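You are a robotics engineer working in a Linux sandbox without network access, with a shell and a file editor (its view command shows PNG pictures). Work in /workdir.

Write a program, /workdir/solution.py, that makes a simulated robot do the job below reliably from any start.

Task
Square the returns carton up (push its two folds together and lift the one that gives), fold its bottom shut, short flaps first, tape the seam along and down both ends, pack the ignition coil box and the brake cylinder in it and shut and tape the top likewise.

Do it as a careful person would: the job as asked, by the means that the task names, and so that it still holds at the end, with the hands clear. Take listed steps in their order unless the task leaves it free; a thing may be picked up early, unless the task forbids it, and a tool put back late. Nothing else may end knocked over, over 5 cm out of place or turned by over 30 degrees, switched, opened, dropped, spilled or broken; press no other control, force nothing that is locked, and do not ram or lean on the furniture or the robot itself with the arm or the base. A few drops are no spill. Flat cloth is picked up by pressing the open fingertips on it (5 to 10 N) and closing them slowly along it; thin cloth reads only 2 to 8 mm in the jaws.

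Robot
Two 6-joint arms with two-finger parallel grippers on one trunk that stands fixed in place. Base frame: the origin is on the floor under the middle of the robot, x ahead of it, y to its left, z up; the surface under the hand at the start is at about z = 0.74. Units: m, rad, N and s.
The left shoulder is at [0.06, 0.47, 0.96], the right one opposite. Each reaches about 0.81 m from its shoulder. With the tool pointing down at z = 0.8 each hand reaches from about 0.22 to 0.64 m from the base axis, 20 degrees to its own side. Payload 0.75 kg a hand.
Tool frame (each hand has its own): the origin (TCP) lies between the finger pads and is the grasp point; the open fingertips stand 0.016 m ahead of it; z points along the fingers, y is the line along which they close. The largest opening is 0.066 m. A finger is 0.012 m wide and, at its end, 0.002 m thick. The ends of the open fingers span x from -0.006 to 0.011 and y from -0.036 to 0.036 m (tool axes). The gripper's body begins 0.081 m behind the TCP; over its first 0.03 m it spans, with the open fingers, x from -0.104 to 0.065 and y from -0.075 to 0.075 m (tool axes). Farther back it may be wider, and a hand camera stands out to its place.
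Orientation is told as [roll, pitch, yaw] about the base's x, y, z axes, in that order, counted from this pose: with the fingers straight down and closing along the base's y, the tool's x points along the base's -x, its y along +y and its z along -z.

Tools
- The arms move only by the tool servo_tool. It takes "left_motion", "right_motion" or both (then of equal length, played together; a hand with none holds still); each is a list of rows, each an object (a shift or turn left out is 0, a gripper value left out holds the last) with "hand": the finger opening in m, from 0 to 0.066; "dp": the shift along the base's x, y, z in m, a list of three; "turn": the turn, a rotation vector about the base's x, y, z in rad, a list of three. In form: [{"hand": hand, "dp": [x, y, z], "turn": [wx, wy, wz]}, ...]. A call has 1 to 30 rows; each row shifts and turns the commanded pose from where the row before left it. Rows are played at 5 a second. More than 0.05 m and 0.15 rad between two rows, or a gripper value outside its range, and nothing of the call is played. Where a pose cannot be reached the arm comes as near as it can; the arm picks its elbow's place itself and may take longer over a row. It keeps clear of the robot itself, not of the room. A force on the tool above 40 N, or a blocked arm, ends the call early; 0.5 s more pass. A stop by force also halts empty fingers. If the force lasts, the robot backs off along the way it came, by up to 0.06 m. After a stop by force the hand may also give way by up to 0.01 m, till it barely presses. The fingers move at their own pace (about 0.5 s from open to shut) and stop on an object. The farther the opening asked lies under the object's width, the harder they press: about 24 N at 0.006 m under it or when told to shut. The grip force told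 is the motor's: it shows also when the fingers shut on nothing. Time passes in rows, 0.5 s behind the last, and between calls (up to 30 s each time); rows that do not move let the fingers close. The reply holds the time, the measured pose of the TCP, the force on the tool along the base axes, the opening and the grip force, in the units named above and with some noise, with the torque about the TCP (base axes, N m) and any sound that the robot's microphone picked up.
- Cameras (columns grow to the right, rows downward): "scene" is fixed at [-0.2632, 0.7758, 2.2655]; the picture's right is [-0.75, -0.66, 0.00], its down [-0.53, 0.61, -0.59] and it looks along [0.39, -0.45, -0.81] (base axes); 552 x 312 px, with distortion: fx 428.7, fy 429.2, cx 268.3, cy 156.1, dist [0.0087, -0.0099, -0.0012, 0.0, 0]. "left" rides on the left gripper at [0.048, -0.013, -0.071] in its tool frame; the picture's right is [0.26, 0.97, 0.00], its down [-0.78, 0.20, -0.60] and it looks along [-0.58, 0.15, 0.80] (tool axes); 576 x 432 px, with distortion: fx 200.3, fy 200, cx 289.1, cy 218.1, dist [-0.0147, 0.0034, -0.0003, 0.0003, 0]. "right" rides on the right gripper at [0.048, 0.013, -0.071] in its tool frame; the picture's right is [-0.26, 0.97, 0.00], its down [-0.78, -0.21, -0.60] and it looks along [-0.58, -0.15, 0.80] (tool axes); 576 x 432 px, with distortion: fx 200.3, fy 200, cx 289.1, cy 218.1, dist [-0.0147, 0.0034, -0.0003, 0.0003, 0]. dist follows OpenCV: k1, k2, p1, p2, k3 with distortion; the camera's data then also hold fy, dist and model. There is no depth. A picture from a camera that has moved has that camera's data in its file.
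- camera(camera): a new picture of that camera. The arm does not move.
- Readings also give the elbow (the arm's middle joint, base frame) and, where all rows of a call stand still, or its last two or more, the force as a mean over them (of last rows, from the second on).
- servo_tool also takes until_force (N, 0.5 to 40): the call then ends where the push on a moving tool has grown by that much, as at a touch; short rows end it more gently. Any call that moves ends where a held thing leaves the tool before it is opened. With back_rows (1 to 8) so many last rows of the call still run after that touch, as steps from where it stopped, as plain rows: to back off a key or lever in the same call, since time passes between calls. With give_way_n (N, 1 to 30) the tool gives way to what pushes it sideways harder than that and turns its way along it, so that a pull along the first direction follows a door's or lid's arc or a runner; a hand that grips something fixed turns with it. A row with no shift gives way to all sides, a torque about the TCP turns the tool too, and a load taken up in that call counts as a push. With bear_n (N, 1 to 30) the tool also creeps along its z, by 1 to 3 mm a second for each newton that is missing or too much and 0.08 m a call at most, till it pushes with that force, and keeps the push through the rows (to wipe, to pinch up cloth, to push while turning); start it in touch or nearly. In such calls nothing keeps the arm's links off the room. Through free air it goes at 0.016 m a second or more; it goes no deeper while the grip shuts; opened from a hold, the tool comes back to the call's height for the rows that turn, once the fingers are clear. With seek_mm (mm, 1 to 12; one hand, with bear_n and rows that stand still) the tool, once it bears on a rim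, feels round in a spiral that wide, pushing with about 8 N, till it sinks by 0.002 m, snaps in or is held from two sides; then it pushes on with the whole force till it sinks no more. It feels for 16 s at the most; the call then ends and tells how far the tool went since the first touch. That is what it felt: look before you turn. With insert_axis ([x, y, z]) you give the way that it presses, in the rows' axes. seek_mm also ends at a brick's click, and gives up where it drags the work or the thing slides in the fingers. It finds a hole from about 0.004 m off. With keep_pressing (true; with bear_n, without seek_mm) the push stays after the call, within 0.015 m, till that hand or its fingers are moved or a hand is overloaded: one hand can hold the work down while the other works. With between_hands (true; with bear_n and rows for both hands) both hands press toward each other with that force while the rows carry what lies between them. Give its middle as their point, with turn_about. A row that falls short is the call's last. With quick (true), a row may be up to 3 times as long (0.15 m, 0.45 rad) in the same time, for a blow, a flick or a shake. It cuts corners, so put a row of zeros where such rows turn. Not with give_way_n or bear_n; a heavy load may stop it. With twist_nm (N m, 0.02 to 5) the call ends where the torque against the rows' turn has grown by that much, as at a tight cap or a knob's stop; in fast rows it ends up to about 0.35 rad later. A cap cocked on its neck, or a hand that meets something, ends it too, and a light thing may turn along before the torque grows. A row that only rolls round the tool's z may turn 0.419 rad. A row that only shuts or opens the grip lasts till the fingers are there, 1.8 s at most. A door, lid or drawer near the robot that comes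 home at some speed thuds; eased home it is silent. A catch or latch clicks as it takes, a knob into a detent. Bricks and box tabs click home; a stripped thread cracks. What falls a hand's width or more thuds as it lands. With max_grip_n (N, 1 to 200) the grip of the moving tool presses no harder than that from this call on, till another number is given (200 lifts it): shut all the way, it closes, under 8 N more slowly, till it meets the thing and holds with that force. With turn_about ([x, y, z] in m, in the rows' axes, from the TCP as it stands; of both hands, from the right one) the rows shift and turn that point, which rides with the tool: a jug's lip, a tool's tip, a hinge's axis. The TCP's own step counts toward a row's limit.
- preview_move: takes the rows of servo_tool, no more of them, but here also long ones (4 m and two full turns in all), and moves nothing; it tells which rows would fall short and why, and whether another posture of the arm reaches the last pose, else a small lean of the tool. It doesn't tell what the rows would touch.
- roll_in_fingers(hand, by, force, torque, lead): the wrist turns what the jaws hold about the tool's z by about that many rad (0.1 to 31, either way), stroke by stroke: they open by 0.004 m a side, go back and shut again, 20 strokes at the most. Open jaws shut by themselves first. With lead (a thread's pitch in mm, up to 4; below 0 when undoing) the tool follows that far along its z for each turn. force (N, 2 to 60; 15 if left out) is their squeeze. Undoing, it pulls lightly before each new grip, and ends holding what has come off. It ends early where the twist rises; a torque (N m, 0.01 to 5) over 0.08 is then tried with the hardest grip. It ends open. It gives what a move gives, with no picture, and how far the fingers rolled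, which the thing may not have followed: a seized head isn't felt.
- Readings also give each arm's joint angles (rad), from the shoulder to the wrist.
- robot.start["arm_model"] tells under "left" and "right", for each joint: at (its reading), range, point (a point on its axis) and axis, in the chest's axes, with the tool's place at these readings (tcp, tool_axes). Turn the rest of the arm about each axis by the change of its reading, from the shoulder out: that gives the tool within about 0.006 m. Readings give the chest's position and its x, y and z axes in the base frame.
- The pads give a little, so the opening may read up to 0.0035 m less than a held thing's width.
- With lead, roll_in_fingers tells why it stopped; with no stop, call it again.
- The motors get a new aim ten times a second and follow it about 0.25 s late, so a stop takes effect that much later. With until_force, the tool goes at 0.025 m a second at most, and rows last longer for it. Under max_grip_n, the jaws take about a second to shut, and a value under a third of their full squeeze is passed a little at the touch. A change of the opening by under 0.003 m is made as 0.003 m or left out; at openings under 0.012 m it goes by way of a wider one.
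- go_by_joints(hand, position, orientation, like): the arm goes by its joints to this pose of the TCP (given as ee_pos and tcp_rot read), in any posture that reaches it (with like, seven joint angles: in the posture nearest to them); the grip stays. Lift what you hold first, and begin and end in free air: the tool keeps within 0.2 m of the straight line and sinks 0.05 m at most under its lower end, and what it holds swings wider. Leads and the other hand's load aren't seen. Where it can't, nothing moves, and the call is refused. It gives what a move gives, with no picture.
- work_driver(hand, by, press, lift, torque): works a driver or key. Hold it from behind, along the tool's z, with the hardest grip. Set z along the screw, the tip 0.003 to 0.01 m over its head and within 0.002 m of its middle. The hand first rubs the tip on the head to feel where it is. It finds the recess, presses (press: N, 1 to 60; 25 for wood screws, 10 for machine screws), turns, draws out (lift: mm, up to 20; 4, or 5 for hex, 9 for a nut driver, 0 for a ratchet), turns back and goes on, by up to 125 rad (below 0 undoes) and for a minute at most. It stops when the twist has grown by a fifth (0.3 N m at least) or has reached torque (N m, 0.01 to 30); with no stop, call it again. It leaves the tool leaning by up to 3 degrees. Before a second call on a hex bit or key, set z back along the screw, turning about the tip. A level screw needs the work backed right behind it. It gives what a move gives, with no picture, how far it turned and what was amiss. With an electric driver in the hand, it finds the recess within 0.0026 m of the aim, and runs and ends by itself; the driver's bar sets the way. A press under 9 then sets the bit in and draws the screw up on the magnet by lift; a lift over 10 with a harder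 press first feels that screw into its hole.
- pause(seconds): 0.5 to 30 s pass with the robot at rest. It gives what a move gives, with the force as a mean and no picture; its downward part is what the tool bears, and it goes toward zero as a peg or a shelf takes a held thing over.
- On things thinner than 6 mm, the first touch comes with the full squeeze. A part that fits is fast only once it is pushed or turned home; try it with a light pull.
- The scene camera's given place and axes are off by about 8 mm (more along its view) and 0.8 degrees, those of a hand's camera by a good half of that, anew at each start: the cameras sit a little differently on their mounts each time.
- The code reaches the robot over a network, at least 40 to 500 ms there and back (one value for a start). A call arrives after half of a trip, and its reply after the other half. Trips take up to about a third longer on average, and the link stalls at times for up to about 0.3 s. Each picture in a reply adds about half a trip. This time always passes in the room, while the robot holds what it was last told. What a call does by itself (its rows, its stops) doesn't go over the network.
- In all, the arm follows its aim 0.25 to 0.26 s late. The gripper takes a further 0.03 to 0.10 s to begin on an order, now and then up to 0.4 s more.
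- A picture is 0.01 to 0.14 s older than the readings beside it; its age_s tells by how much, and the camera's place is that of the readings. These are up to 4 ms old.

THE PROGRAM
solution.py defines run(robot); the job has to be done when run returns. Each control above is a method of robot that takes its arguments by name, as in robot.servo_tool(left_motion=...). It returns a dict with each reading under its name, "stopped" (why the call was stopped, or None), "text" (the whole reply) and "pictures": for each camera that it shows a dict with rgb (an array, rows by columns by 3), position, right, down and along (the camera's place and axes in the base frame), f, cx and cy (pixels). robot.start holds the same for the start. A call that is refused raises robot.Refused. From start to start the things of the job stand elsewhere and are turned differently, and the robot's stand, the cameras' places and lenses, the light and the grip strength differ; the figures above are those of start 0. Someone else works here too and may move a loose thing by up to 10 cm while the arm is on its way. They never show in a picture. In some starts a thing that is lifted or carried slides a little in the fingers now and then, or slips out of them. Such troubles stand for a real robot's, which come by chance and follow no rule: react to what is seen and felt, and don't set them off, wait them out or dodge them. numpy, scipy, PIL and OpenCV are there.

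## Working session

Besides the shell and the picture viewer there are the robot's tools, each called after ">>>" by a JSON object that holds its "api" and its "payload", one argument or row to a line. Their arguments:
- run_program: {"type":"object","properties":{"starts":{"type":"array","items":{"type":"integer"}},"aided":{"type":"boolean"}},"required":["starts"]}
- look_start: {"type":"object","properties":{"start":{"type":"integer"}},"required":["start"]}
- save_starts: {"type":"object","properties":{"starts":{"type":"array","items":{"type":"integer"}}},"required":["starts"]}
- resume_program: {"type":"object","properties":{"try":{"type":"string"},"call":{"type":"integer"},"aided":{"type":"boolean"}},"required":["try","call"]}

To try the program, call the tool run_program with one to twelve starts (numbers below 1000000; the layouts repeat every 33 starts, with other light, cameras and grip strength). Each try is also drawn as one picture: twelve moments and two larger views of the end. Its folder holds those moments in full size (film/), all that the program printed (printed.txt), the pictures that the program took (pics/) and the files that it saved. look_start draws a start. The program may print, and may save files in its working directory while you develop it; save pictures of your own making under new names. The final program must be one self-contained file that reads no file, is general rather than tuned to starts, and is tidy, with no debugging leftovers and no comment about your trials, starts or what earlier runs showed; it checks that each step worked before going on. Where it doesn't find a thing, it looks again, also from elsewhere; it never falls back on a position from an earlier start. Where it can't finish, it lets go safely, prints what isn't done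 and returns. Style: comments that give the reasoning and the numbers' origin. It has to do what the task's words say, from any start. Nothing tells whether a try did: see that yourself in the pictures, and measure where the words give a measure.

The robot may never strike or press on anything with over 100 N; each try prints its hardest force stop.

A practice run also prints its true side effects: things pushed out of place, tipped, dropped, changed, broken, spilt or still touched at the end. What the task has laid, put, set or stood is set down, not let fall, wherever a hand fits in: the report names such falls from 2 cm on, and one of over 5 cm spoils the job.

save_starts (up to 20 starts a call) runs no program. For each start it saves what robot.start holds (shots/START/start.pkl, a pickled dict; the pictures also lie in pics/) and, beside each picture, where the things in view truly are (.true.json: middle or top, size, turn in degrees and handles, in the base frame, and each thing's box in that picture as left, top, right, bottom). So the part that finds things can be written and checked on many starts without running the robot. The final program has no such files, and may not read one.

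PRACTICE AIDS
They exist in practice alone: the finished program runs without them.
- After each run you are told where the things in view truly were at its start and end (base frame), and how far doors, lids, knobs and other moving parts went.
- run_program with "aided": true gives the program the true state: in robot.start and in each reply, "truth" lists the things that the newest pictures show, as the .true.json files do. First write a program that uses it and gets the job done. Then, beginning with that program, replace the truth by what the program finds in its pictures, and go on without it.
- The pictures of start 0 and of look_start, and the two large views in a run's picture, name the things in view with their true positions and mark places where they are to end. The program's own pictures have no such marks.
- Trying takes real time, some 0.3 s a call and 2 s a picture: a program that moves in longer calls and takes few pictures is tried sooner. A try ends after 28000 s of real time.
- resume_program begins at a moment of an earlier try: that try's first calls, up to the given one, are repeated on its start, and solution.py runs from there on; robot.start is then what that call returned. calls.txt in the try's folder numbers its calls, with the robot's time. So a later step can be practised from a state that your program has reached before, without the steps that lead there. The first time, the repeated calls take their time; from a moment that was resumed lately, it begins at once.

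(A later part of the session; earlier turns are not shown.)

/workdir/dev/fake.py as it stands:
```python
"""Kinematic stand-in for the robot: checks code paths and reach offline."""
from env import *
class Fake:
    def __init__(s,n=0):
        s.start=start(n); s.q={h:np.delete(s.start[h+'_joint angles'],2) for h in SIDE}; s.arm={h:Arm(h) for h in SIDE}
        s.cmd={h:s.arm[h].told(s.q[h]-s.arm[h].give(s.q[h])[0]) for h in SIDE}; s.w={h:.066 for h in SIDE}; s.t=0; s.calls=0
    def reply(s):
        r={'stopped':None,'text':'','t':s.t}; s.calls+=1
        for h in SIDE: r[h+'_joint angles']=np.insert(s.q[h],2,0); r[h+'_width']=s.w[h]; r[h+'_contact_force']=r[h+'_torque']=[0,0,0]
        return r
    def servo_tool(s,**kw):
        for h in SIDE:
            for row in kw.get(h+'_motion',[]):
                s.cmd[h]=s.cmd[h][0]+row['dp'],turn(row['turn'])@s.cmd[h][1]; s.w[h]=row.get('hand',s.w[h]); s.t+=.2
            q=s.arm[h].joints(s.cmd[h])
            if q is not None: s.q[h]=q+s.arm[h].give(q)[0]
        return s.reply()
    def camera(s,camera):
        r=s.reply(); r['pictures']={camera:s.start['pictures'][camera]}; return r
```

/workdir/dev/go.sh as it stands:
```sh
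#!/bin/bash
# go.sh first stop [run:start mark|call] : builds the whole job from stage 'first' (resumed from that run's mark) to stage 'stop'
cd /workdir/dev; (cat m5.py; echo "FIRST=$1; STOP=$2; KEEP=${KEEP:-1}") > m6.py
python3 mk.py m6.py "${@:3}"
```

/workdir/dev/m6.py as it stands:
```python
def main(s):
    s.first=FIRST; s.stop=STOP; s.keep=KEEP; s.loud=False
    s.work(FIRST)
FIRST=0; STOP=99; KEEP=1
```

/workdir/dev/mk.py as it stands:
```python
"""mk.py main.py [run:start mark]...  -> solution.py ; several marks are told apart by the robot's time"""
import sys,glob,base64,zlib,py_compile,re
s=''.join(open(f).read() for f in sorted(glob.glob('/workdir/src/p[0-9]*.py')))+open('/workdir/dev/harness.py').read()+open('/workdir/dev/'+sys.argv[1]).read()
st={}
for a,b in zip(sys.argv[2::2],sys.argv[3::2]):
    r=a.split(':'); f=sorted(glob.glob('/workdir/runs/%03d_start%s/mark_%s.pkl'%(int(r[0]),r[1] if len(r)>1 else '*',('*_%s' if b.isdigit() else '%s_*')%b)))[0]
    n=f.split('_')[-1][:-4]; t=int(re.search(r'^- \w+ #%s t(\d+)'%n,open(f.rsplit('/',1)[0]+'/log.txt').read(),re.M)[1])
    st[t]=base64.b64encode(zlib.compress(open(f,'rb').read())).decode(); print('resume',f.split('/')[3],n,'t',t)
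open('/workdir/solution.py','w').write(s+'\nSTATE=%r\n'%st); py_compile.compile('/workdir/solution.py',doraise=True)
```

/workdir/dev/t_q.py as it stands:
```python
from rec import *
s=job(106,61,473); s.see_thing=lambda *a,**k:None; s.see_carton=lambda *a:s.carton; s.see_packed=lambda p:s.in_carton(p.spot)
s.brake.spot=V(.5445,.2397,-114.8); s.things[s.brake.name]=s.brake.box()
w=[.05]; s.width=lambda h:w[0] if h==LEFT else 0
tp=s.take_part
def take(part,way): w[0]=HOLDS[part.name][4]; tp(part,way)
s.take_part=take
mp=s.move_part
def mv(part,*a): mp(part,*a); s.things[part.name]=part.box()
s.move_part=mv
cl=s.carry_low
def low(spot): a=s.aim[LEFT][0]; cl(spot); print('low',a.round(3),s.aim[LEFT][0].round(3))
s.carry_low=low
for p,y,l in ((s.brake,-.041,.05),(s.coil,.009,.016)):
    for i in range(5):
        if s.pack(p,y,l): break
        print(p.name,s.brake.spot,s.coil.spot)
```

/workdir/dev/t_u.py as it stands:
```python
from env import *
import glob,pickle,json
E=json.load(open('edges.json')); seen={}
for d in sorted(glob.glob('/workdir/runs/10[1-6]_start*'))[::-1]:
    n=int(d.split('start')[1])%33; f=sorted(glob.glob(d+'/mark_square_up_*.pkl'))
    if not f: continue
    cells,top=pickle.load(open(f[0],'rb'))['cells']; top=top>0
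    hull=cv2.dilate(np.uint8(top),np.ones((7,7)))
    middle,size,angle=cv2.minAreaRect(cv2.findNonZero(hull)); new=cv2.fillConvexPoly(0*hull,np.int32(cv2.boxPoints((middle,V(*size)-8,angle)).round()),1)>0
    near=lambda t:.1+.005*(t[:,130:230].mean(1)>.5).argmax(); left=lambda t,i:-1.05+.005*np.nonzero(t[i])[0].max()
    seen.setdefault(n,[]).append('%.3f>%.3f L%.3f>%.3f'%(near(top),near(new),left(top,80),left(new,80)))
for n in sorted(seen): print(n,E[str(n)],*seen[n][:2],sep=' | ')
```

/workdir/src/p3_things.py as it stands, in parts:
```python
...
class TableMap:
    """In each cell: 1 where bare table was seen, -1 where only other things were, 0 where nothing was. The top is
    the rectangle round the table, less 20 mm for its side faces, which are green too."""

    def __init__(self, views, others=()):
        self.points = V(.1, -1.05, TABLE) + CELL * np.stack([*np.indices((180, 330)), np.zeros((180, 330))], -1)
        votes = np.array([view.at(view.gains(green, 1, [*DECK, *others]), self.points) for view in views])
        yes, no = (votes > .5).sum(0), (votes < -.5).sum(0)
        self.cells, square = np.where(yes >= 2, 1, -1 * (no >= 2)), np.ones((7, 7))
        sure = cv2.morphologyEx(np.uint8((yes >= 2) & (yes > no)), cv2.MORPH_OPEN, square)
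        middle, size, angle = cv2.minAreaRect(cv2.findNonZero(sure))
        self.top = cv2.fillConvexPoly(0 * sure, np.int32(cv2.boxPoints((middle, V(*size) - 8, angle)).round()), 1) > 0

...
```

```bash
cd /workdir/dev; sed -i 's/V(\*size) - 8, angle/V(*size) - 7, angle/; s/less 20 mm for its side/less 18 mm for its side/' ../src/p3_things.py; sed -i 's/V(\*size)-8/V(*size)-7/' t_u.py; python3 t_u.py | awk -F'|' '{print $3}' | awk '{split($1,a,">"); print (a[2]-a[1])*1000}' | sort -n | uniq -c; grep -n "near_edge\|table.top" ../src/*.py | cut -c1-170
sed -i "s/^s=job(106,61,473);/s=job(106,61,473); s.table.top=cv2.fillConvexPoly(np.zeros((180,330),np.uint8),np.int32(cv2.boxPoints(cv2.minAreaRect(cv2.findNonZero(np.uint8(s.table.top))))),1)>0;/" t_q.py; python3 t_q.py 2>&1 | head
```

```text
      1 -30
      3 -10
      8 -5
     11 0
      9 5
../src/p3_things.py:93:                    plan = np.where(table.top, votes.sum(0) / (abs(votes).sum(0) + 1), -.3)
../src/p3_things.py:103:            if table.top[table.index(outline_points(self.box(spot)))].mean() > .25:  # the floor is grey too
../src/p3_things.py:146:    def near_edge(self):
../src/p7_gun.py:266:            return min(spare, box_distance(points, room).min(), points[:, 0].min() + .02 - self.table.near_edge(),
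../src/p8_parts.py:90:                if (self.table.top[self.table.index(outline_points((middle, axes, half + .01)))].all()
../src/p8_parts.py:189:                    and self.table.top[self.table.index(p + shifts[-1])]):
../src/p9_job.py:29:        return V(max(.335, self.table.near_edge() + .08), 0, 0)
  plan brake cylinder [   0.5445    0.2397 -114.8   ] None
  plan brake cylinder [   0.5445    0.2397 -114.8   ] None
  plan ignition coil box [  0.6159   0.2131 -30.8742] [0.34 0.24 0.  ] 0.0003 [ 0.5   0.   -0.87] [1.29 1.29 0.74]
brake cylinder [   0.5445    0.2397 -114.8   ] [0.34 0.24 0.  ]
  plan brake cylinder [   0.5445    0.2397 -114.8   ] [ 0.3457 -0.0373 -4.5223] -0.0007 [ 0.   -0.17 -0.98] [1.36 1.36 1.34]
low [0.555 0.235 0.863] [0.555 0.235 0.863]
brake cylinder [ 0.3457 -0.0373 -4.5223] [0.34 0.24 0.  ]
  plan ignition coil box [0.34 0.24 0.  ] [ 0.3496  0.0125 -4.5223] 0.0135 [ 0.  0. -1.] [0.86 0.86 1.29]
low [0.34  0.24  0.874] [0.34  0.24  0.874]
ignition coil box [ 0.3457 -0.0373 -4.5223] [ 0.3496  0.0125 -4.5223]
```

```bash
cd /workdir/dev; python3 dry.py 400 2>&1 | grep -E 'TROUBLE|Error|calls|Stopped'; ./go.sh 0 99; cp -r ../src ../old/src_107
```

```text
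 748 calls
```

>>> {"api": "run_program", "payload": {
  "starts": [57,61,63,64,65,66,67,68,69,70,71,72],
  "aided": true
}}

```text
start 57: the program ran to its end; ended at 1702 s after 749 calls; force stops 0; side effects: none; picture: runs/107_start57/film.png
truly, at the start (base frame, m): returns carton middle [0.343, 0.031, 0.742], turned -94.0 degrees; ignition coil box middle [0.335, 0.405, 0.767], turned -166.0 degrees; returns carton inside top [0.298, 0.034, 0.828], turned -94.0 degrees; brake cylinder middle [0.309, 0.289, 0.763], turned 114.0 degrees; returns carton left wall middle [0.345, 0.066, 0.749], turned to 2.0 degrees (shut 90.0, open 0.0); returns carton left top flap middle [0.435, 0.06, 0.749], turned to 0.0 degrees (shut 90.0, open 0.0); returns carton front top flap middle [0.436, 0.025, 0.742], turned to 0.0 degrees (shut 90.0, open 0.0); returns carton left bottom flap middle [0.255, 0.072, 0.749], turned to 0.0 degrees (shut 90.0, open 0.0); returns carton front bottom flap middle [0.249, 0.037, 0.742], turned to 0.0 degrees (shut 90.0, open 0.0); returns carton back wall middle [0.331, -0.139, 0.752], turned to 178.0 degrees (shut 90.0, open 0.0); returns carton back top flap middle [0.425, -0.145, 0.752], turned to 0.0 degrees (shut 90.0, open 0.0); returns carton back bottom flap middle [0.238, -0.132, 0.752], turned to 0.0 degrees (shut 90.0, open 0.0); carton leaflet middle [0.659, 0.013, 0.873], turned -101.0 degrees
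truly, at the end (base frame, m): returns carton middle [0.432, -0.173, 0.792], turned -84.0 degrees; returns carton right top flap middle [0.353, -0.261, 0.834], turned to 96.3 degrees (shut 90.0, open 0.0); returns carton right wall middle [0.358, -0.304, 0.792], turned to 89.5 degrees (shut 90.0, open 0.0); returns carton back top flap middle [0.302, -0.188, 0.843], turned to 90.6 degrees (shut 90.0, open 0.0); returns carton front top flap middle [0.389, -0.178, 0.843], turned to 90.5 degrees (shut 90.0, open 0.0); returns carton back wall middle [0.259, -0.192, 0.792], turned to 90.5 degrees (shut 90.0, open 0.0); returns carton left top flap middle [0.338, -0.104, 0.834], turned to 96.2 degrees (shut 90.0, open 0.0)
truly, parts that move: returns carton left wall turns from 90 (shut) to 0 (open) degrees: 2 at the start, 2 to 135 on the way, 89.5 at the end; returns carton left top flap turns from 90 (shut) to 0 (open) degrees: 0 at the start, 0 to 158.7 on the way, 96.2 at the end; returns carton front top flap turns from 90 (shut) to 0 (open) degrees: 0 at the start, -46.4 to 90.7 on the way, 90.5 at the end; returns carton left bottom flap turns from 90 (shut) to 0 (open) degrees: 0 at the start, 0 to 154.8 on the way, 90.2 at the end; returns carton front bottom flap turns from 90 (shut) to 0 (open) degrees: 0 at the start, 0 to 90.5 on the way, 90 at the end; returns carton back wall turns from 90 (shut) to 0 (open) degrees: 178 at the start, 45 to 178 on the way, 90.5 at the end; returns carton back top flap turns from 90 (shut) to 0 (open) degrees: 0 at the start, -37.4 to 90.6 on the way, 90.6 at the end; returns carton back bottom flap turns from 90 (shut) to 0 (open) degrees: 0 at the start, 0 to 90.5 on the way, 90 at the end

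start 61: the program ran to its end; ended at 1788 s after 780 calls; force stops 0; side effects: none; picture: runs/107_start61/film.png
truly, at the start (base frame, m): ignition coil box middle [0.616, 0.212, 0.767], turned 148.0 degrees; returns carton inside top [0.443, -0.192, 0.828], turned -91.0 degrees; brake cylinder middle [0.382, 0.217, 0.763], turned 104.0 degrees; returns carton left bottom flap middle [0.399, -0.156, 0.749], turned to 0.0 degrees (shut 90.0, open 0.0); returns carton front bottom flap middle [0.394, -0.191, 0.742], turned to 0.0 degrees (shut 90.0, open 0.0); returns carton left wall middle [0.489, -0.158, 0.749], turned to 2.0 degrees (shut 90.0, open 0.0); returns carton back bottom flap middle [0.39, -0.361, 0.752], turned to 0.0 degrees (shut 90.0, open 0.0); returns carton back wall middle [0.483, -0.363, 0.752], turned to 178.0 degrees (shut 90.0, open 0.0); returns carton left top flap middle [0.578, -0.161, 0.749], turned to 0.0 degrees (shut 90.0, open 0.0); returns carton front top flap middle [0.581, -0.196, 0.742], turned to 0.0 degrees (shut 90.0, open 0.0)
truly, at the end (base frame, m): returns carton middle [0.478, -0.168, 0.792], turned -82.0 degrees; returns carton right top flap middle [0.402, -0.259, 0.835], turned to 95.9 degrees (shut 90.0, open 0.0); returns carton right wall middle [0.409, -0.302, 0.792], turned to 89.4 degrees (shut 90.0, open 0.0); returns carton back top flap middle [0.349, -0.188, 0.843], turned to 90.6 degrees (shut 90.0, open 0.0); returns carton front top flap middle [0.435, -0.174, 0.843], turned to 90.4 degrees (shut 90.0, open 0.0); returns carton back wall middle [0.306, -0.194, 0.792], turned to 90.6 degrees (shut 90.0, open 0.0); returns carton left top flap middle [0.381, -0.103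, 0.835], turned to 94.9 degrees (shut 90.0, open 0.0)
truly, parts that move: returns carton left bottom flap turns from 90 (shut) to 0 (open) degrees: 0 at the start, 0 to 159.9 on the way, 91.6 at the end; returns carton front bottom flap turns from 90 (shut) to 0 (open) degrees: 0 at the start, 0 to 90.6 on the way, 90 at the end; returns carton left wall turns from 90 (shut) to 0 (open) degrees: 2 at the start, 2 to 135 on the way, 89.4 at the end; returns carton back bottom flap turns from 90 (shut) to 0 (open) degrees: 0 at the start, -0.4 to 90.6 on the way, 90 at the end; returns carton back wall turns from 90 (shut) to 0 (open) degrees: 178 at the start, 45 to 178 on the way, 90.6 at the end; returns carton left top flap turns from 90 (shut) to 0 (open) degrees: 0 at the start, 0 to 156.4 on the way, 94.9 at the end; returns carton front top flap turns from 90 (shut) to 0 (open) degrees: 0 at the start, -45.8 to 90.7 on the way, 90.4 at the end; returns carton back top flap turns from 90 (shut) to 0 (open) degrees: 0 at the start, -40.3 to 90.6 on the way, 90.6 at the end

start 63: the program ran to its end; ended at 1907 s after 795 calls; force stops 0; side effects: none; picture: runs/107_start63/film.png
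truly, at the start (base frame, m): returns carton middle [0.302, -0.215, 0.742], turned -90.0 degrees; ignition coil box middle [0.549, 0.153, 0.767], turned -67.0 degrees; returns carton inside top [0.257, -0.215, 0.828], turned -90.0 degrees; brake cylinder middle [0.341, 0.135, 0.763], turned -44.0 degrees; returns carton back top flap middle [0.396, -0.385, 0.752], turned to 0.0 degrees (shut 90.0, open 0.0); returns carton right top flap middle [0.392, -0.42, 0.745], turned to -0.0 degrees (shut 90.0, open 0.0); returns carton back wall middle [0.302, -0.385, 0.752], turned to 178.0 degrees (shut 90.0, open 0.0); returns carton right wall middle [0.302, -0.42, 0.745], turned to 2.0 degrees (shut 90.0, open 0.0); carton leaflet middle [0.632, -0.3, 0.873], turned -90.0 degrees; returns carton front top flap middle [0.396, -0.215, 0.742], turned to 0.0 degrees (shut 90.0, open 0.0); returns carton left top flap middle [0.392, -0.18, 0.749], turned to 0.0 degrees (shut 90.0, open 0.0); returns carton back bottom flap middle [0.208, -0.385, 0.752], turned to 0.0 degrees (shut 90.0, open 0.0); returns carton right bottom flap middle [0.212, -0.42, 0.745], turned to -0.0 degrees (shut 90.0, open 0.0); returns carton left wall middle [0.302, -0.18, 0.749], turned to 2.0 degrees (shut 90.0, open 0.0); returns carton front bottom flap middle [0.208, -0.215, 0.742], turned to 0.0 degrees (shut 90.0, open 0.0); returns carton left bottom flap middle [0.212, -0.18, 0.749], turned to 0.0 degrees (shut 90.0, open 0.0)
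truly, at the end (base frame, m): returns carton middle [0.447, -0.199, 0.792], turned -86.0 degrees; returns carton right top flap middle [0.365, -0.285, 0.834], turned to 96.6 degrees (shut 90.0, open 0.0); returns carton right wall middle [0.368, -0.328, 0.792], turned to 88.8 degrees (shut 90.0, open 0.0); returns carton back top flap middle [0.317, -0.211, 0.843], turned to 90.5 degrees (shut 90.0, open 0.0); returns carton front top flap middle [0.404, -0.202, 0.843], turned to 90.4 degrees (shut 90.0, open 0.0); returns carton back wall middle [0.274, -0.213, 0.792], turned to 91.2 degrees (shut 90.0, open 0.0); returns carton left top flap middle [0.356, -0.127, 0.837], turned to 93.3 degrees (shut 90.0, open 0.0); carton leaflet middle [0.632, -0.3, 0.873], turned -90.0 degrees
truly, parts that move: returns carton back top flap turns from 90 (shut) to 0 (open) degrees: 0 at the start, -40.5 to 90.6 on the way, 90.5 at the end; returns carton right top flap turns from 90 (shut) to 0 (open) degrees: -0 at the start, -0 to 158.8 on the way, 96.6 at the end; returns carton back wall turns from 90 (shut) to 0 (open) degrees: 178 at the start, 45 to 178 on the way, 91.2 at the end; returns carton right wall turns from 90 (shut) to 0 (open) degrees: 2 at the start, 2 to 135 on the way, 88.8 at the end; returns carton front top flap turns from 90 (shut) to 0 (open) degrees: 0 at the start, -46.4 to 90.5 on the way, 90.4 at the end; returns carton left top flap turns from 90 (shut) to 0 (open) degrees: 0 at the start, 0 to 152.9 on the way, 93.3 at the end; returns carton back bottom flap turns from 90 (shut) to 0 (open) degrees: 0 at the start, 0 to 90.6 on the way, 90 at the end; returns carton right bottom flap turns from 90 (shut) to 0 (open) degrees: -0 at the start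, -0 to 154.6 on the way, 89.7 at the end

start 64: the program ran to its end; ended at 2046 s after 785 calls; force stops 0; side effects: none; picture: runs/107_start64/film.png
truly, at the start (base frame, m): returns carton middle [0.346, -0.167, 0.742], turned -73.0 degrees; ignition coil box middle [0.544, 0.141, 0.767], turned -100.0 degrees; returns carton inside top [0.304, -0.18, 0.828], turned -73.0 degrees; brake cylinder middle [0.424, 0.162, 0.763], turned -81.0 degrees; returns carton back wall middle [0.395, -0.33, 0.752], turned to 178.0 degrees (shut 90.0, open 0.0); returns carton left wall middle [0.336, -0.134, 0.749], turned to 2.0 degrees (shut 90.0, open 0.0); returns carton back bottom flap middle [0.305, -0.357, 0.752], turned to 0.0 degrees (shut 90.0, open 0.0); returns carton front bottom flap middle [0.256, -0.194, 0.742], turned to 0.0 degrees (shut 90.0, open 0.0); returns carton left bottom flap middle [0.25, -0.159, 0.749], turned to 0.0 degrees (shut 90.0, open 0.0); returns carton back top flap middle [0.485, -0.303, 0.752], turned to 0.0 degrees (shut 90.0, open 0.0); returns carton front top flap middle [0.436, -0.14, 0.742], turned to 0.0 degrees (shut 90.0, open 0.0); returns carton left top flap middle [0.422, -0.108, 0.749], turned to 0.0 degrees (shut 90.0, open 0.0)
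truly, at the end (base frame, m): returns carton middle [0.448, -0.156, 0.792], turned -81.0 degrees; returns carton right top flap middle [0.376, -0.247, 0.836], turned to 93.5 degrees (shut 90.0, open 0.0); returns carton right wall middle [0.382, -0.289, 0.792], turned to 90.7 degrees (shut 90.0, open 0.0); returns carton back top flap middle [0.319, -0.175, 0.843], turned to 90.5 degrees (shut 90.0, open 0.0); returns carton front top flap middle [0.405, -0.163, 0.843], turned to 90.3 degrees (shut 90.0, open 0.0); returns carton back wall middle [0.276, -0.182, 0.792], turned to 89.3 degrees (shut 90.0, open 0.0); returns carton left top flap middle [0.349, -0.091, 0.835], turned to 95.6 degrees (shut 90.0, open 0.0)
truly, parts that move: returns carton back wall turns from 90 (shut) to 0 (open) degrees: 178 at the start, 45 to 178 on the way, 89.3 at the end; returns carton left wall turns from 90 (shut) to 0 (open) degrees: 2 at the start, 2 to 135 on the way, 90.7 at the end; returns carton back bottom flap turns from 90 (shut) to 0 (open) degrees: 0 at the start, 0 to 90.6 on the way, 90 at the end; returns carton front bottom flap turns from 90 (shut) to 0 (open) degrees: 0 at the start, 0 to 90.7 on the way, 90 at the end; returns carton left bottom flap turns from 90 (shut) to 0 (open) degrees: 0 at the start, 0 to 159.7 on the way, 93.1 at the end; returns carton back top flap turns from 90 (shut) to 0 (open) degrees: 0 at the start, -40.1 to 90.6 on the way, 90.5 at the end; returns carton front top flap turns from 90 (shut) to 0 (open) degrees: 0 at the start, -46.2 to 90.5 on the way, 90.3 at the end; returns carton left top flap turns from 90 (shut) to 0 (open) degrees: 0 at the start, 0 to 156.4 on the way, 95.6 at the end

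start 65: the program ran to its end; ended at 1717 s after 763 calls; force stops 1, the hardest at 40 N; side effects: none; picture: runs/107_start65/film.png
truly, at the start (base frame, m): ignition coil box middle [0.429, 0.136, 0.767], turned 163.0 degrees; returns carton inside top [0.316, -0.088, 0.828], turned -92.0 degrees; brake cylinder middle [0.634, 0.186, 0.763], turned 64.0 degrees; returns carton back wall middle [0.355, -0.259, 0.752], turned to 178.0 degrees (shut 90.0, open 0.0); returns carton back top flap middle [0.449, -0.262, 0.752], turned to 0.0 degrees (shut 90.0, open 0.0); returns carton back bottom flap middle [0.262, -0.256, 0.752], turned to 0.0 degrees (shut 90.0, open 0.0); returns carton left wall middle [0.361, -0.054, 0.749], turned to 2.0 degrees (shut 90.0, open 0.0); returns carton front top flap middle [0.454, -0.092, 0.742], turned to 0.0 degrees (shut 90.0, open 0.0); returns carton front bottom flap middle [0.267, -0.086, 0.742], turned to 0.0 degrees (shut 90.0, open 0.0); returns carton left top flap middle [0.451, -0.057, 0.749], turned to 0.0 degrees (shut 90.0, open 0.0); returns carton left bottom flap middle [0.271, -0.051, 0.749], turned to 0.0 degrees (shut 90.0, open 0.0); carton leaflet middle [0.658, -0.208, 0.873], turned -88.0 degrees
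truly, at the end (base frame, m): returns carton middle [0.452, -0.154, 0.792], turned -80.0 degrees; returns carton right top flap middle [0.38, -0.245, 0.837], turned to 93.5 degrees (shut 90.0, open 0.0); returns carton right wall middle [0.387, -0.288, 0.792], turned to 90.5 degrees (shut 90.0, open 0.0); returns carton back top flap middle [0.323, -0.174, 0.843], turned to 90.5 degrees (shut 90.0, open 0.0); returns carton front top flap middle [0.41, -0.161, 0.843], turned to 90.3 degrees (shut 90.0, open 0.0); returns carton back wall middle [0.281, -0.182, 0.792], turned to 89.5 degrees (shut 90.0, open 0.0); returns carton left top flap middle [0.353, -0.09, 0.836], turned to 94.8 degrees (shut 90.0, open 0.0); red tape gun middle [0.462, -0.661, 0.769], turned -9.0 degrees; carton leaflet middle [0.658, -0.208, 0.873], turned -88.0 degrees
truly, parts that move: returns carton back wall turns from 90 (shut) to 0 (open) degrees: 178 at the start, 45 to 178 on the way, 89.5 at the end; returns carton back top flap turns from 90 (shut) to 0 (open) degrees: 0 at the start, -41.3 to 90.6 on the way, 90.5 at the end; returns carton back bottom flap turns from 90 (shut) to 0 (open) degrees: 0 at the start, -0.3 to 90.6 on the way, 90 at the end; returns carton left wall turns from 90 (shut) to 0 (open) degrees: 2 at the start, 2 to 135 on the way, 90.5 at the end; returns carton front top flap turns from 90 (shut) to 0 (open) degrees: 0 at the start, -44 to 90.5 on the way, 90.3 at the end; returns carton front bottom flap turns from 90 (shut) to 0 (open) degrees: 0 at the start, 0 to 90.6 on the way, 90 at the end; returns carton left top flap turns from 90 (shut) to 0 (open) degrees: 0 at the start, 0 to 155.5 on the way, 94.8 at the end; returns carton left bottom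 flap turns from 90 (shut) to 0 (open) degrees: 0 at the start, 0 to 158.5 on the way, 90.7 at the end

start 66: the program ran to its end; ended at 1774 s after 763 calls; force stops 0; side effects: none; picture: runs/107_start66/film.png
truly, at the start (base frame, m): returns carton middle [0.352, -0.065, 0.742], turned -90.0 degrees; ignition coil box middle [0.461, 0.373, 0.767], turned -166.0 degrees; returns carton inside top [0.307, -0.065, 0.828], turned -90.0 degrees; brake cylinder middle [0.409, 0.245, 0.763], turned 80.0 degrees; returns carton left bottom flap middle [0.262, -0.03, 0.749], turned to 0.0 degrees (shut 90.0, open 0.0); returns carton front bottom flap middle [0.258, -0.065, 0.742], turned to 0.0 degrees (shut 90.0, open 0.0); returns carton left wall middle [0.352, -0.03, 0.749], turned to 2.0 degrees (shut 90.0, open 0.0); returns carton back bottom flap middle [0.258, -0.235, 0.752], turned to 0.0 degrees (shut 90.0, open 0.0); returns carton back wall middle [0.352, -0.235, 0.752], turned to 178.0 degrees (shut 90.0, open 0.0); returns carton left top flap middle [0.442, -0.03, 0.749], turned to 0.0 degrees (shut 90.0, open 0.0); returns carton front top flap middle [0.446, -0.065, 0.742], turned to 0.0 degrees (shut 90.0, open 0.0); returns carton back top flap middle [0.446, -0.235, 0.752], turned to 0.0 degrees (shut 90.0, open 0.0)
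truly, at the end (base frame, m): returns carton middle [0.432, -0.177, 0.792], turned -85.0 degrees; returns carton right top flap middle [0.353, -0.262, 0.835], turned to 95.1 degrees (shut 90.0, open 0.0); returns carton right wall middle [0.357, -0.305, 0.792], turned to 90.5 degrees (shut 90.0, open 0.0); returns carton back top flap middle [0.302, -0.187, 0.843], turned to 90.6 degrees (shut 90.0, open 0.0); returns carton front top flap middle [0.389, -0.181, 0.843], turned to 90.4 degrees (shut 90.0, open 0.0); returns carton back wall middle [0.259, -0.191, 0.792], turned to 89.5 degrees (shut 90.0, open 0.0); returns carton left top flap middle [0.337, -0.105, 0.833], turned to 97.9 degrees (shut 90.0, open 0.0); red tape gun middle [0.572, -0.61, 0.769], turned 0.0 degrees
truly, parts that move: returns carton left bottom flap turns from 90 (shut) to 0 (open) degrees: 0 at the start, 0 to 158.4 on the way, 92.1 at the end; returns carton front bottom flap turns from 90 (shut) to 0 (open) degrees: 0 at the start, 0 to 90.7 on the way, 90 at the end; returns carton left wall turns from 90 (shut) to 0 (open) degrees: 2 at the start, 2 to 135 on the way, 90.5 at the end; returns carton back bottom flap turns from 90 (shut) to 0 (open) degrees: 0 at the start, -0.2 to 90.5 on the way, 90 at the end; returns carton back wall turns from 90 (shut) to 0 (open) degrees: 178 at the start, 45 to 178 on the way, 89.5 at the end; returns carton left top flap turns from 90 (shut) to 0 (open) degrees: 0 at the start, 0 to 161.1 on the way, 97.9 at the end; returns carton front top flap turns from 90 (shut) to 0 (open) degrees: 0 at the start, -48.6 to 90.6 on the way, 90.4 at the end; returns carton back top flap turns from 90 (shut) to 0 (open) degrees: 0 at the start, -44.2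 to 90.8 on the way, 90.6 at the end

start 67: the program ran to its end; ended at 2034 s after 862 calls; force stops 0; side effects: none; picture: runs/107_start67/film.png
truly, at the start (base frame, m): returns carton middle [0.323, -0.015, 0.742], turned -65.0 degrees; ignition coil box middle [0.54, 0.191, 0.767], turned -119.0 degrees; returns carton inside top [0.283, -0.034, 0.828], turned -65.0 degrees; brake cylinder middle [0.342, 0.187, 0.763], turned -175.0 degrees; returns carton back wall middle [0.396, -0.169, 0.752], turned to 178.0 degrees (shut 90.0, open 0.0); returns carton left wall middle [0.308, 0.017, 0.749], turned to 2.0 degrees (shut 90.0, open 0.0); returns carton front bottom flap middle [0.238, -0.055, 0.742], turned to 0.0 degrees (shut 90.0, open 0.0); returns carton back bottom flap middle [0.311, -0.209, 0.752], turned to 0.0 degrees (shut 90.0, open 0.0); returns carton left bottom flap middle [0.227, -0.022, 0.749], turned to 0.0 degrees (shut 90.0, open 0.0); returns carton front top flap middle [0.408, 0.025, 0.742], turned to 0.0 degrees (shut 90.0, open 0.0); returns carton back top flap middle [0.481, -0.128, 0.752], turned to 0.0 degrees (shut 90.0, open 0.0); returns carton left top flap middle [0.389, 0.055, 0.749], turned to 0.0 degrees (shut 90.0, open 0.0); carton leaflet middle [0.687, -0.186, 0.873], turned -98.0 degrees
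truly, at the end (base frame, m): returns carton middle [0.423, 0.086, 0.792], turned -90.0 degrees; returns carton left top flap middle [0.336, 0.164, 0.834], turned to 96.3 degrees (shut 90.0, open 0.0); returns carton left wall middle [0.335, 0.207, 0.792], turned to 89.9 degrees (shut 90.0, open 0.0); red tape gun middle [0.454, -0.659, 0.769], turned 9.0 degrees; returns carton front top flap middle [0.38, 0.085, 0.843], turned to 90.4 degrees (shut 90.0, open 0.0); returns carton back top flap middle [0.292, 0.085, 0.843], turned to 90.5 degrees (shut 90.0, open 0.0)
truly, parts that move: returns carton back wall turns from 90 (shut) to 0 (open) degrees: 178 at the start, 45 to 178 on the way, 90.1 at the end; returns carton left wall turns from 90 (shut) to 0 (open) degrees: 2 at the start, 2 to 135 on the way, 89.9 at the end; returns carton front bottom flap turns from 90 (shut) to 0 (open) degrees: 0 at the start, 0 to 90.6 on the way, 90 at the end; returns carton back bottom flap turns from 90 (shut) to 0 (open) degrees: 0 at the start, 0 to 90.6 on the way, 90 at the end; returns carton left bottom flap turns from 90 (shut) to 0 (open) degrees: 0 at the start, 0 to 154.9 on the way, 89.7 at the end; returns carton front top flap turns from 90 (shut) to 0 (open) degrees: 0 at the start, -45.8 to 90.9 on the way, 90.4 at the end; returns carton back top flap turns from 90 (shut) to 0 (open) degrees: 0 at the start, -39.2 to 90.9 on the way, 90.5 at the end; returns carton left top flap turns from 90 (shut) to 0 (open) degrees: 0 at the start, 0 to 159 on the way, 96.3 at the end

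start 68: the program ran to its end; ended at 1835 s after 774 calls; force stops 0; side effects: none; picture: runs/107_start68/film.png
truly, at the start (base frame, m): ignition coil box middle [0.499, 0.161, 0.767], turned -40.0 degrees; returns carton inside top [0.268, -0.162, 0.828], turned -71.0 degrees; brake cylinder middle [0.626, 0.211, 0.763], turned 146.0 degrees; returns carton left wall middle [0.299, -0.115, 0.749], turned to 2.0 degrees (shut 90.0, open 0.0); returns carton left top flap middle [0.384, -0.085, 0.749], turned to 0.0 degrees (shut 90.0, open 0.0); returns carton left bottom flap middle [0.214, -0.144, 0.749], turned to 0.0 degrees (shut 90.0, open 0.0); returns carton front top flap middle [0.399, -0.117, 0.742], turned to 0.0 degrees (shut 90.0, open 0.0); returns carton front bottom flap middle [0.221, -0.178, 0.742], turned to 0.0 degrees (shut 90.0, open 0.0); returns carton back wall middle [0.365, -0.308, 0.752], turned to 178.0 degrees (shut 90.0, open 0.0); returns carton back top flap middle [0.454, -0.278, 0.752], turned to 0.0 degrees (shut 90.0, open 0.0); returns carton back bottom flap middle [0.277, -0.339, 0.752], turned to 0.0 degrees (shut 90.0, open 0.0); carton leaflet middle [0.65, -0.244, 0.873], turned -77.0 degrees
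truly, at the end (base frame, m): returns carton middle [0.466, -0.155, 0.792], turned -78.0 degrees; returns carton right top flap middle [0.397, -0.249, 0.836], turned to 94.4 degrees (shut 90.0, open 0.0); returns carton right wall middle [0.405, -0.292, 0.792], turned to 89.9 degrees (shut 90.0, open 0.0); returns carton back top flap middle [0.338, -0.181, 0.843], turned to 90.5 degrees (shut 90.0, open 0.0); returns carton front top flap middle [0.424, -0.163, 0.843], turned to 90.4 degrees (shut 90.0, open 0.0); returns carton back wall middle [0.296, -0.19, 0.792], turned to 90.1 degrees (shut 90.0, open 0.0); returns carton left top flap middle [0.365, -0.095, 0.834], turned to 97.4 degrees (shut 90.0, open 0.0); carton leaflet middle [0.65, -0.244, 0.873], turned -77.0 degrees
truly, parts that move: returns carton left wall turns from 90 (shut) to 0 (open) degrees: 2 at the start, 2 to 135 on the way, 89.9 at the end; returns carton left top flap turns from 90 (shut) to 0 (open) degrees: 0 at the start, 0 to 160.5 on the way, 97.4 at the end; returns carton left bottom flap turns from 90 (shut) to 0 (open) degrees: 0 at the start, 0 to 158.8 on the way, 89.7 at the end; returns carton front top flap turns from 90 (shut) to 0 (open) degrees: 0 at the start, -45.6 to 90.7 on the way, 90.4 at the end; returns carton front bottom flap turns from 90 (shut) to 0 (open) degrees: 0 at the start, -0.2 to 90.7 on the way, 90 at the end; returns carton back wall turns from 90 (shut) to 0 (open) degrees: 178 at the start, 45 to 178 on the way, 90.1 at the end; returns carton back top flap turns from 90 (shut) to 0 (open) degrees: 0 at the start, -42.3 to 90.7 on the way, 90.5 at the end; returns carton back bottom flap turns from 90 (shut) to 0 (open) degrees: 0 at the start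, -0.6 to 90.7 on the way, 90 at the end

start 69: the program ran to its end; ended at 2157 s after 890 calls; force stops 0; side effects: none; picture: runs/107_start69/film.png
truly, at the start (base frame, m): ignition coil box middle [0.704, 0.193, 0.767], turned -130.0 degrees; returns carton inside top [0.321, -0.162, 0.828], turned -94.0 degrees; brake cylinder middle [0.317, 0.132, 0.763], turned -172.0 degrees; returns carton back wall middle [0.353, -0.335, 0.752], turned to 178.0 degrees (shut 90.0, open 0.0); returns carton back bottom flap middle [0.26, -0.328, 0.752], turned to 0.0 degrees (shut 90.0, open 0.0); returns carton left wall middle [0.368, -0.13, 0.749], turned to 2.0 degrees (shut 90.0, open 0.0); returns carton front bottom flap middle [0.272, -0.159, 0.742], turned to 0.0 degrees (shut 90.0, open 0.0); returns carton left bottom flap middle [0.278, -0.124, 0.749], turned to 0.0 degrees (shut 90.0, open 0.0); returns carton back top flap middle [0.447, -0.342, 0.752], turned to 0.0 degrees (shut 90.0, open 0.0); returns carton right bottom flap middle [0.261, -0.363, 0.745], turned to -0.0 degrees (shut 90.0, open 0.0); returns carton front top flap middle [0.459, -0.172, 0.742], turned to 0.0 degrees (shut 90.0, open 0.0); returns carton left top flap middle [0.458, -0.137, 0.749], turned to 0.0 degrees (shut 90.0, open 0.0); carton leaflet middle [0.726, -0.273, 0.873], turned -89.0 degrees
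truly, at the end (base frame, m): returns carton middle [0.446, -0.169, 0.792], turned -82.0 degrees; returns carton right top flap middle [0.37, -0.261, 0.835], turned to 94.9 degrees (shut 90.0, open 0.0); returns carton right wall middle [0.376, -0.303, 0.792], turned to 89.0 degrees (shut 90.0, open 0.0); returns carton back top flap middle [0.317, -0.19, 0.843], turned to 90.5 degrees (shut 90.0, open 0.0); returns carton front top flap middle [0.403, -0.175, 0.843], turned to 90.5 degrees (shut 90.0, open 0.0); returns carton back wall middle [0.274, -0.196, 0.792], turned to 91.0 degrees (shut 90.0, open 0.0); returns carton left top flap middle [0.35, -0.104, 0.833], turned to 97.7 degrees (shut 90.0, open 0.0)
truly, parts that move: returns carton back wall turns from 90 (shut) to 0 (open) degrees: 178 at the start, 45 to 178 on the way, 91 at the end; returns carton back bottom flap turns from 90 (shut) to 0 (open) degrees: 0 at the start, 0 to 90.5 on the way, 90 at the end; returns carton left wall turns from 90 (shut) to 0 (open) degrees: 2 at the start, 2 to 135 on the way, 89 at the end; returns carton front bottom flap turns from 90 (shut) to 0 (open) degrees: 0 at the start, 0 to 90.6 on the way, 90 at the end; returns carton left bottom flap turns from 90 (shut) to 0 (open) degrees: 0 at the start, 0 to 159.6 on the way, 92.9 at the end; returns carton back top flap turns from 90 (shut) to 0 (open) degrees: 0 at the start, -40.4 to 90.7 on the way, 90.5 at the end; returns carton right bottom flap turns from 90 (shut) to 0 (open) degrees: -0 at the start, -0 to 154 on the way, 89.7 at the end; returns carton front top flap turns from 90 (shut) to 0 (open) degrees: 0 at the start, -47.2 to 90.6 on the way, 90.5 at the end

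start 70: the program ran to its end; ended at 1830 s after 747 calls; force stops 0; side effects: none; picture: runs/107_start70/film.png
truly, at the start (base frame, m): ignition coil box middle [0.608, 0.241, 0.767], turned 120.0 degrees; returns carton inside top [0.372, -0.168, 0.828], turned -111.0 degrees; brake cylinder middle [0.375, 0.157, 0.763], turned 0.0 degrees; returns carton left bottom flap middle [0.342, -0.119, 0.749], turned to 0.0 degrees (shut 90.0, open 0.0); returns carton front bottom flap middle [0.326, -0.151, 0.742], turned to 0.0 degrees (shut 90.0, open 0.0); returns carton left wall middle [0.426, -0.151, 0.749], turned to 2.0 degrees (shut 90.0, open 0.0); returns carton back bottom flap middle [0.266, -0.31, 0.752], turned to 0.0 degrees (shut 90.0, open 0.0); returns carton left top flap middle [0.51, -0.183, 0.749], turned to 0.0 degrees (shut 90.0, open 0.0); returns carton back wall middle [0.353, -0.343, 0.752], turned to 178.0 degrees (shut 90.0, open 0.0); returns carton front top flap middle [0.501, -0.218, 0.742], turned to 0.0 degrees (shut 90.0, open 0.0); returns carton back top flap middle [0.441, -0.376, 0.752], turned to 0.0 degrees (shut 90.0, open 0.0)
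truly, at the end (base frame, m): returns carton middle [0.46, -0.166, 0.792], turned -81.0 degrees; returns carton right top flap middle [0.387, -0.256, 0.834], turned to 97.2 degrees (shut 90.0, open 0.0); returns carton right wall middle [0.393, -0.299, 0.792], turned to 90.7 degrees (shut 90.0, open 0.0); returns carton back top flap middle [0.331, -0.184, 0.843], turned to 90.6 degrees (shut 90.0, open 0.0); returns carton front top flap middle [0.417, -0.172, 0.843], turned to 90.5 degrees (shut 90.0, open 0.0); returns carton back wall middle [0.288, -0.191, 0.792], turned to 89.3 degrees (shut 90.0, open 0.0); returns carton left top flap middle [0.361, -0.1, 0.833], turned to 97.7 degrees (shut 90.0, open 0.0)
truly, parts that move: returns carton left bottom flap turns from 90 (shut) to 0 (open) degrees: 0 at the start, 0 to 157.9 on the way, 89.7 at the end; returns carton front bottom flap turns from 90 (shut) to 0 (open) degrees: 0 at the start, -0.5 to 90.6 on the way, 90 at the end; returns carton left wall turns from 90 (shut) to 0 (open) degrees: 2 at the start, 2 to 135 on the way, 90.7 at the end; returns carton back bottom flap turns from 90 (shut) to 0 (open) degrees: 0 at the start, -0.7 to 90.5 on the way, 90 at the end; returns carton left top flap turns from 90 (shut) to 0 (open) degrees: 0 at the start, 0 to 160.1 on the way, 97.7 at the end; returns carton back wall turns from 90 (shut) to 0 (open) degrees: 178 at the start, 45 to 178 on the way, 89.3 at the end; returns carton front top flap turns from 90 (shut) to 0 (open) degrees: 0 at the start, -45 to 90.6 on the way, 90.5 at the end; returns carton back top flap turns from 90 (shut) to 0 (open) degrees: 0 at the start, -43.7 to 90.7 on the way, 90.6 at the end

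start 71: the program ran to its end; ended at 1763 s after 760 calls; force stops 0; side effects: none; picture: runs/107_start71/film.png
truly, at the start (base frame, m): returns carton middle [0.324, -0.128, 0.742], turned -95.0 degrees; ignition coil box middle [0.553, 0.152, 0.767], turned -76.0 degrees; returns carton inside top [0.28, -0.124, 0.828], turned -95.0 degrees; brake cylinder middle [0.297, 0.09, 0.763], turned -83.0 degrees; returns carton front top flap middle [0.418, -0.136, 0.742], turned to 0.0 degrees (shut 90.0, open 0.0); returns carton left top flap middle [0.417, -0.101, 0.749], turned to 0.0 degrees (shut 90.0, open 0.0); returns carton left wall middle [0.327, -0.093, 0.749], turned to 2.0 degrees (shut 90.0, open 0.0); returns carton back top flap middle [0.403, -0.306, 0.752], turned to 0.0 degrees (shut 90.0, open 0.0); returns carton back wall middle [0.309, -0.297, 0.752], turned to 178.0 degrees (shut 90.0, open 0.0); returns carton front bottom flap middle [0.231, -0.12, 0.742], turned to 0.0 degrees (shut 90.0, open 0.0); returns carton left bottom flap middle [0.238, -0.085, 0.749], turned to 0.0 degrees (shut 90.0, open 0.0); returns carton back bottom flap middle [0.216, -0.289, 0.752], turned to 0.0 degrees (shut 90.0, open 0.0); carton leaflet middle [0.695, -0.247, 0.873], turned -90.0 degrees
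truly, at the end (base frame, m): returns carton middle [0.45, -0.176, 0.792], turned -85.0 degrees; returns carton right top flap middle [0.369, -0.263, 0.837], turned to 93.8 degrees (shut 90.0, open 0.0); returns carton right wall middle [0.373, -0.306, 0.793], turned to 89.0 degrees (shut 90.0, open 0.0); returns carton back top flap middle [0.32, -0.189, 0.843], turned to 90.4 degrees (shut 90.0, open 0.0); returns carton front top flap middle [0.407, -0.179, 0.843], turned to 90.4 degrees (shut 90.0, open 0.0); returns carton back wall middle [0.277, -0.193, 0.793], turned to 91.0 degrees (shut 90.0, open 0.0); returns carton left top flap middle [0.357, -0.106, 0.836], turned to 94.5 degrees (shut 90.0, open 0.0)
truly, parts that move: returns carton front top flap turns from 90 (shut) to 0 (open) degrees: 0 at the start, -43.6 to 90.6 on the way, 90.4 at the end; returns carton left top flap turns from 90 (shut) to 0 (open) degrees: 0 at the start, 0 to 155 on the way, 94.5 at the end; returns carton left wall turns from 90 (shut) to 0 (open) degrees: 2 at the start, 2 to 135 on the way, 89 at the end; returns carton back top flap turns from 90 (shut) to 0 (open) degrees: 0 at the start, -48.4 to 90.5 on the way, 90.4 at the end; returns carton back wall turns from 90 (shut) to 0 (open) degrees: 178 at the start, 45 to 178 on the way, 91 at the end; returns carton front bottom flap turns from 90 (shut) to 0 (open) degrees: 0 at the start, -0.1 to 90.7 on the way, 89.6 at the end; returns carton left bottom flap turns from 90 (shut) to 0 (open) degrees: 0 at the start, 0 to 157.3 on the way, 91.1 at the end; returns carton back bottom flap turns from 90 (shut) to 0 (open) degrees: 0 at the start, -0.3 to 90.9 on the way, 89.7 at the end

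start 72: the program ran to its end; ended at 1685 s after 706 calls; force stops 0; side effects: none; picture: runs/107_start72/film.png
truly, at the start (base frame, m): returns carton middle [0.292, -0.022, 0.742], turned -81.0 degrees; ignition coil box middle [0.59, 0.384, 0.767], turned 70.0 degrees; returns carton inside top [0.248, -0.029, 0.828], turned -81.0 degrees; brake cylinder middle [0.419, 0.368, 0.763], turned 177.0 degrees; returns carton front top flap middle [0.385, -0.006, 0.742], turned to 0.0 degrees (shut 90.0, open 0.0); returns carton left top flap middle [0.375, 0.028, 0.749], turned to 0.0 degrees (shut 90.0, open 0.0); returns carton left wall middle [0.287, 0.013, 0.749], turned to 2.0 degrees (shut 90.0, open 0.0); returns carton back wall middle [0.32, -0.189, 0.752], turned to 178.0 degrees (shut 90.0, open 0.0); returns carton back top flap middle [0.413, -0.174, 0.752], turned to 0.0 degrees (shut 90.0, open 0.0); returns carton left bottom flap middle [0.198, -0.002, 0.749], turned to 0.0 degrees (shut 90.0, open 0.0); returns carton front bottom flap middle [0.2, -0.037, 0.742], turned to 0.0 degrees (shut 90.0, open 0.0); returns carton back bottom flap middle [0.228, -0.205, 0.752], turned to 0.0 degrees (shut 90.0, open 0.0); carton leaflet middle [0.623, -0.199, 0.873], turned -101.0 degrees
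truly, at the end (base frame, m): returns carton middle [0.447, -0.14, 0.792], turned -75.0 degrees; returns carton right top flap middle [0.383, -0.238, 0.835], turned to 95.9 degrees (shut 90.0, open 0.0); returns carton right wall middle [0.394, -0.28, 0.792], turned to 89.7 degrees (shut 90.0, open 0.0); returns carton back top flap middle [0.321, -0.173, 0.843], turned to 90.6 degrees (shut 90.0, open 0.0); red tape gun middle [0.458, -0.526, 0.769], turned 2.0 degrees; returns carton front top flap middle [0.405, -0.151, 0.843], turned to 90.4 degrees (shut 90.0, open 0.0); returns carton back wall middle [0.279, -0.184, 0.792], turned to 90.3 degrees (shut 90.0, open 0.0); returns carton left top flap middle [0.343, -0.086, 0.834], turned to 96.6 degrees (shut 90.0, open 0.0); carton leaflet middle [0.623, -0.199, 0.873], turned -101.0 degrees
truly, parts that move: returns carton front top flap turns from 90 (shut) to 0 (open) degrees: 0 at the start, -44.6 to 90.7 on the way, 90.4 at the end; returns carton left top flap turns from 90 (shut) to 0 (open) degrees: 0 at the start, 0 to 158.8 on the way, 96.6 at the end; returns carton left wall turns from 90 (shut) to 0 (open) degrees: 2 at the start, 2 to 135 on the way, 89.7 at the end; returns carton back wall turns from 90 (shut) to 0 (open) degrees: 178 at the start, 45 to 178 on the way, 90.3 at the end; returns carton back top flap turns from 90 (shut) to 0 (open) degrees: 0 at the start, -38.8 to 90.7 on the way, 90.6 at the end; returns carton left bottom flap turns from 90 (shut) to 0 (open) degrees: 0 at the start, 0 to 160.6 on the way, 89.7 at the end; returns carton front bottom flap turns from 90 (shut) to 0 (open) degrees: 0 at the start, 0 to 90.7 on the way, 90 at the end; returns carton back bottom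 flap turns from 90 (shut) to 0 (open) degrees: 0 at the start, -0.2 to 90.7 on the way, 90 at the end
```

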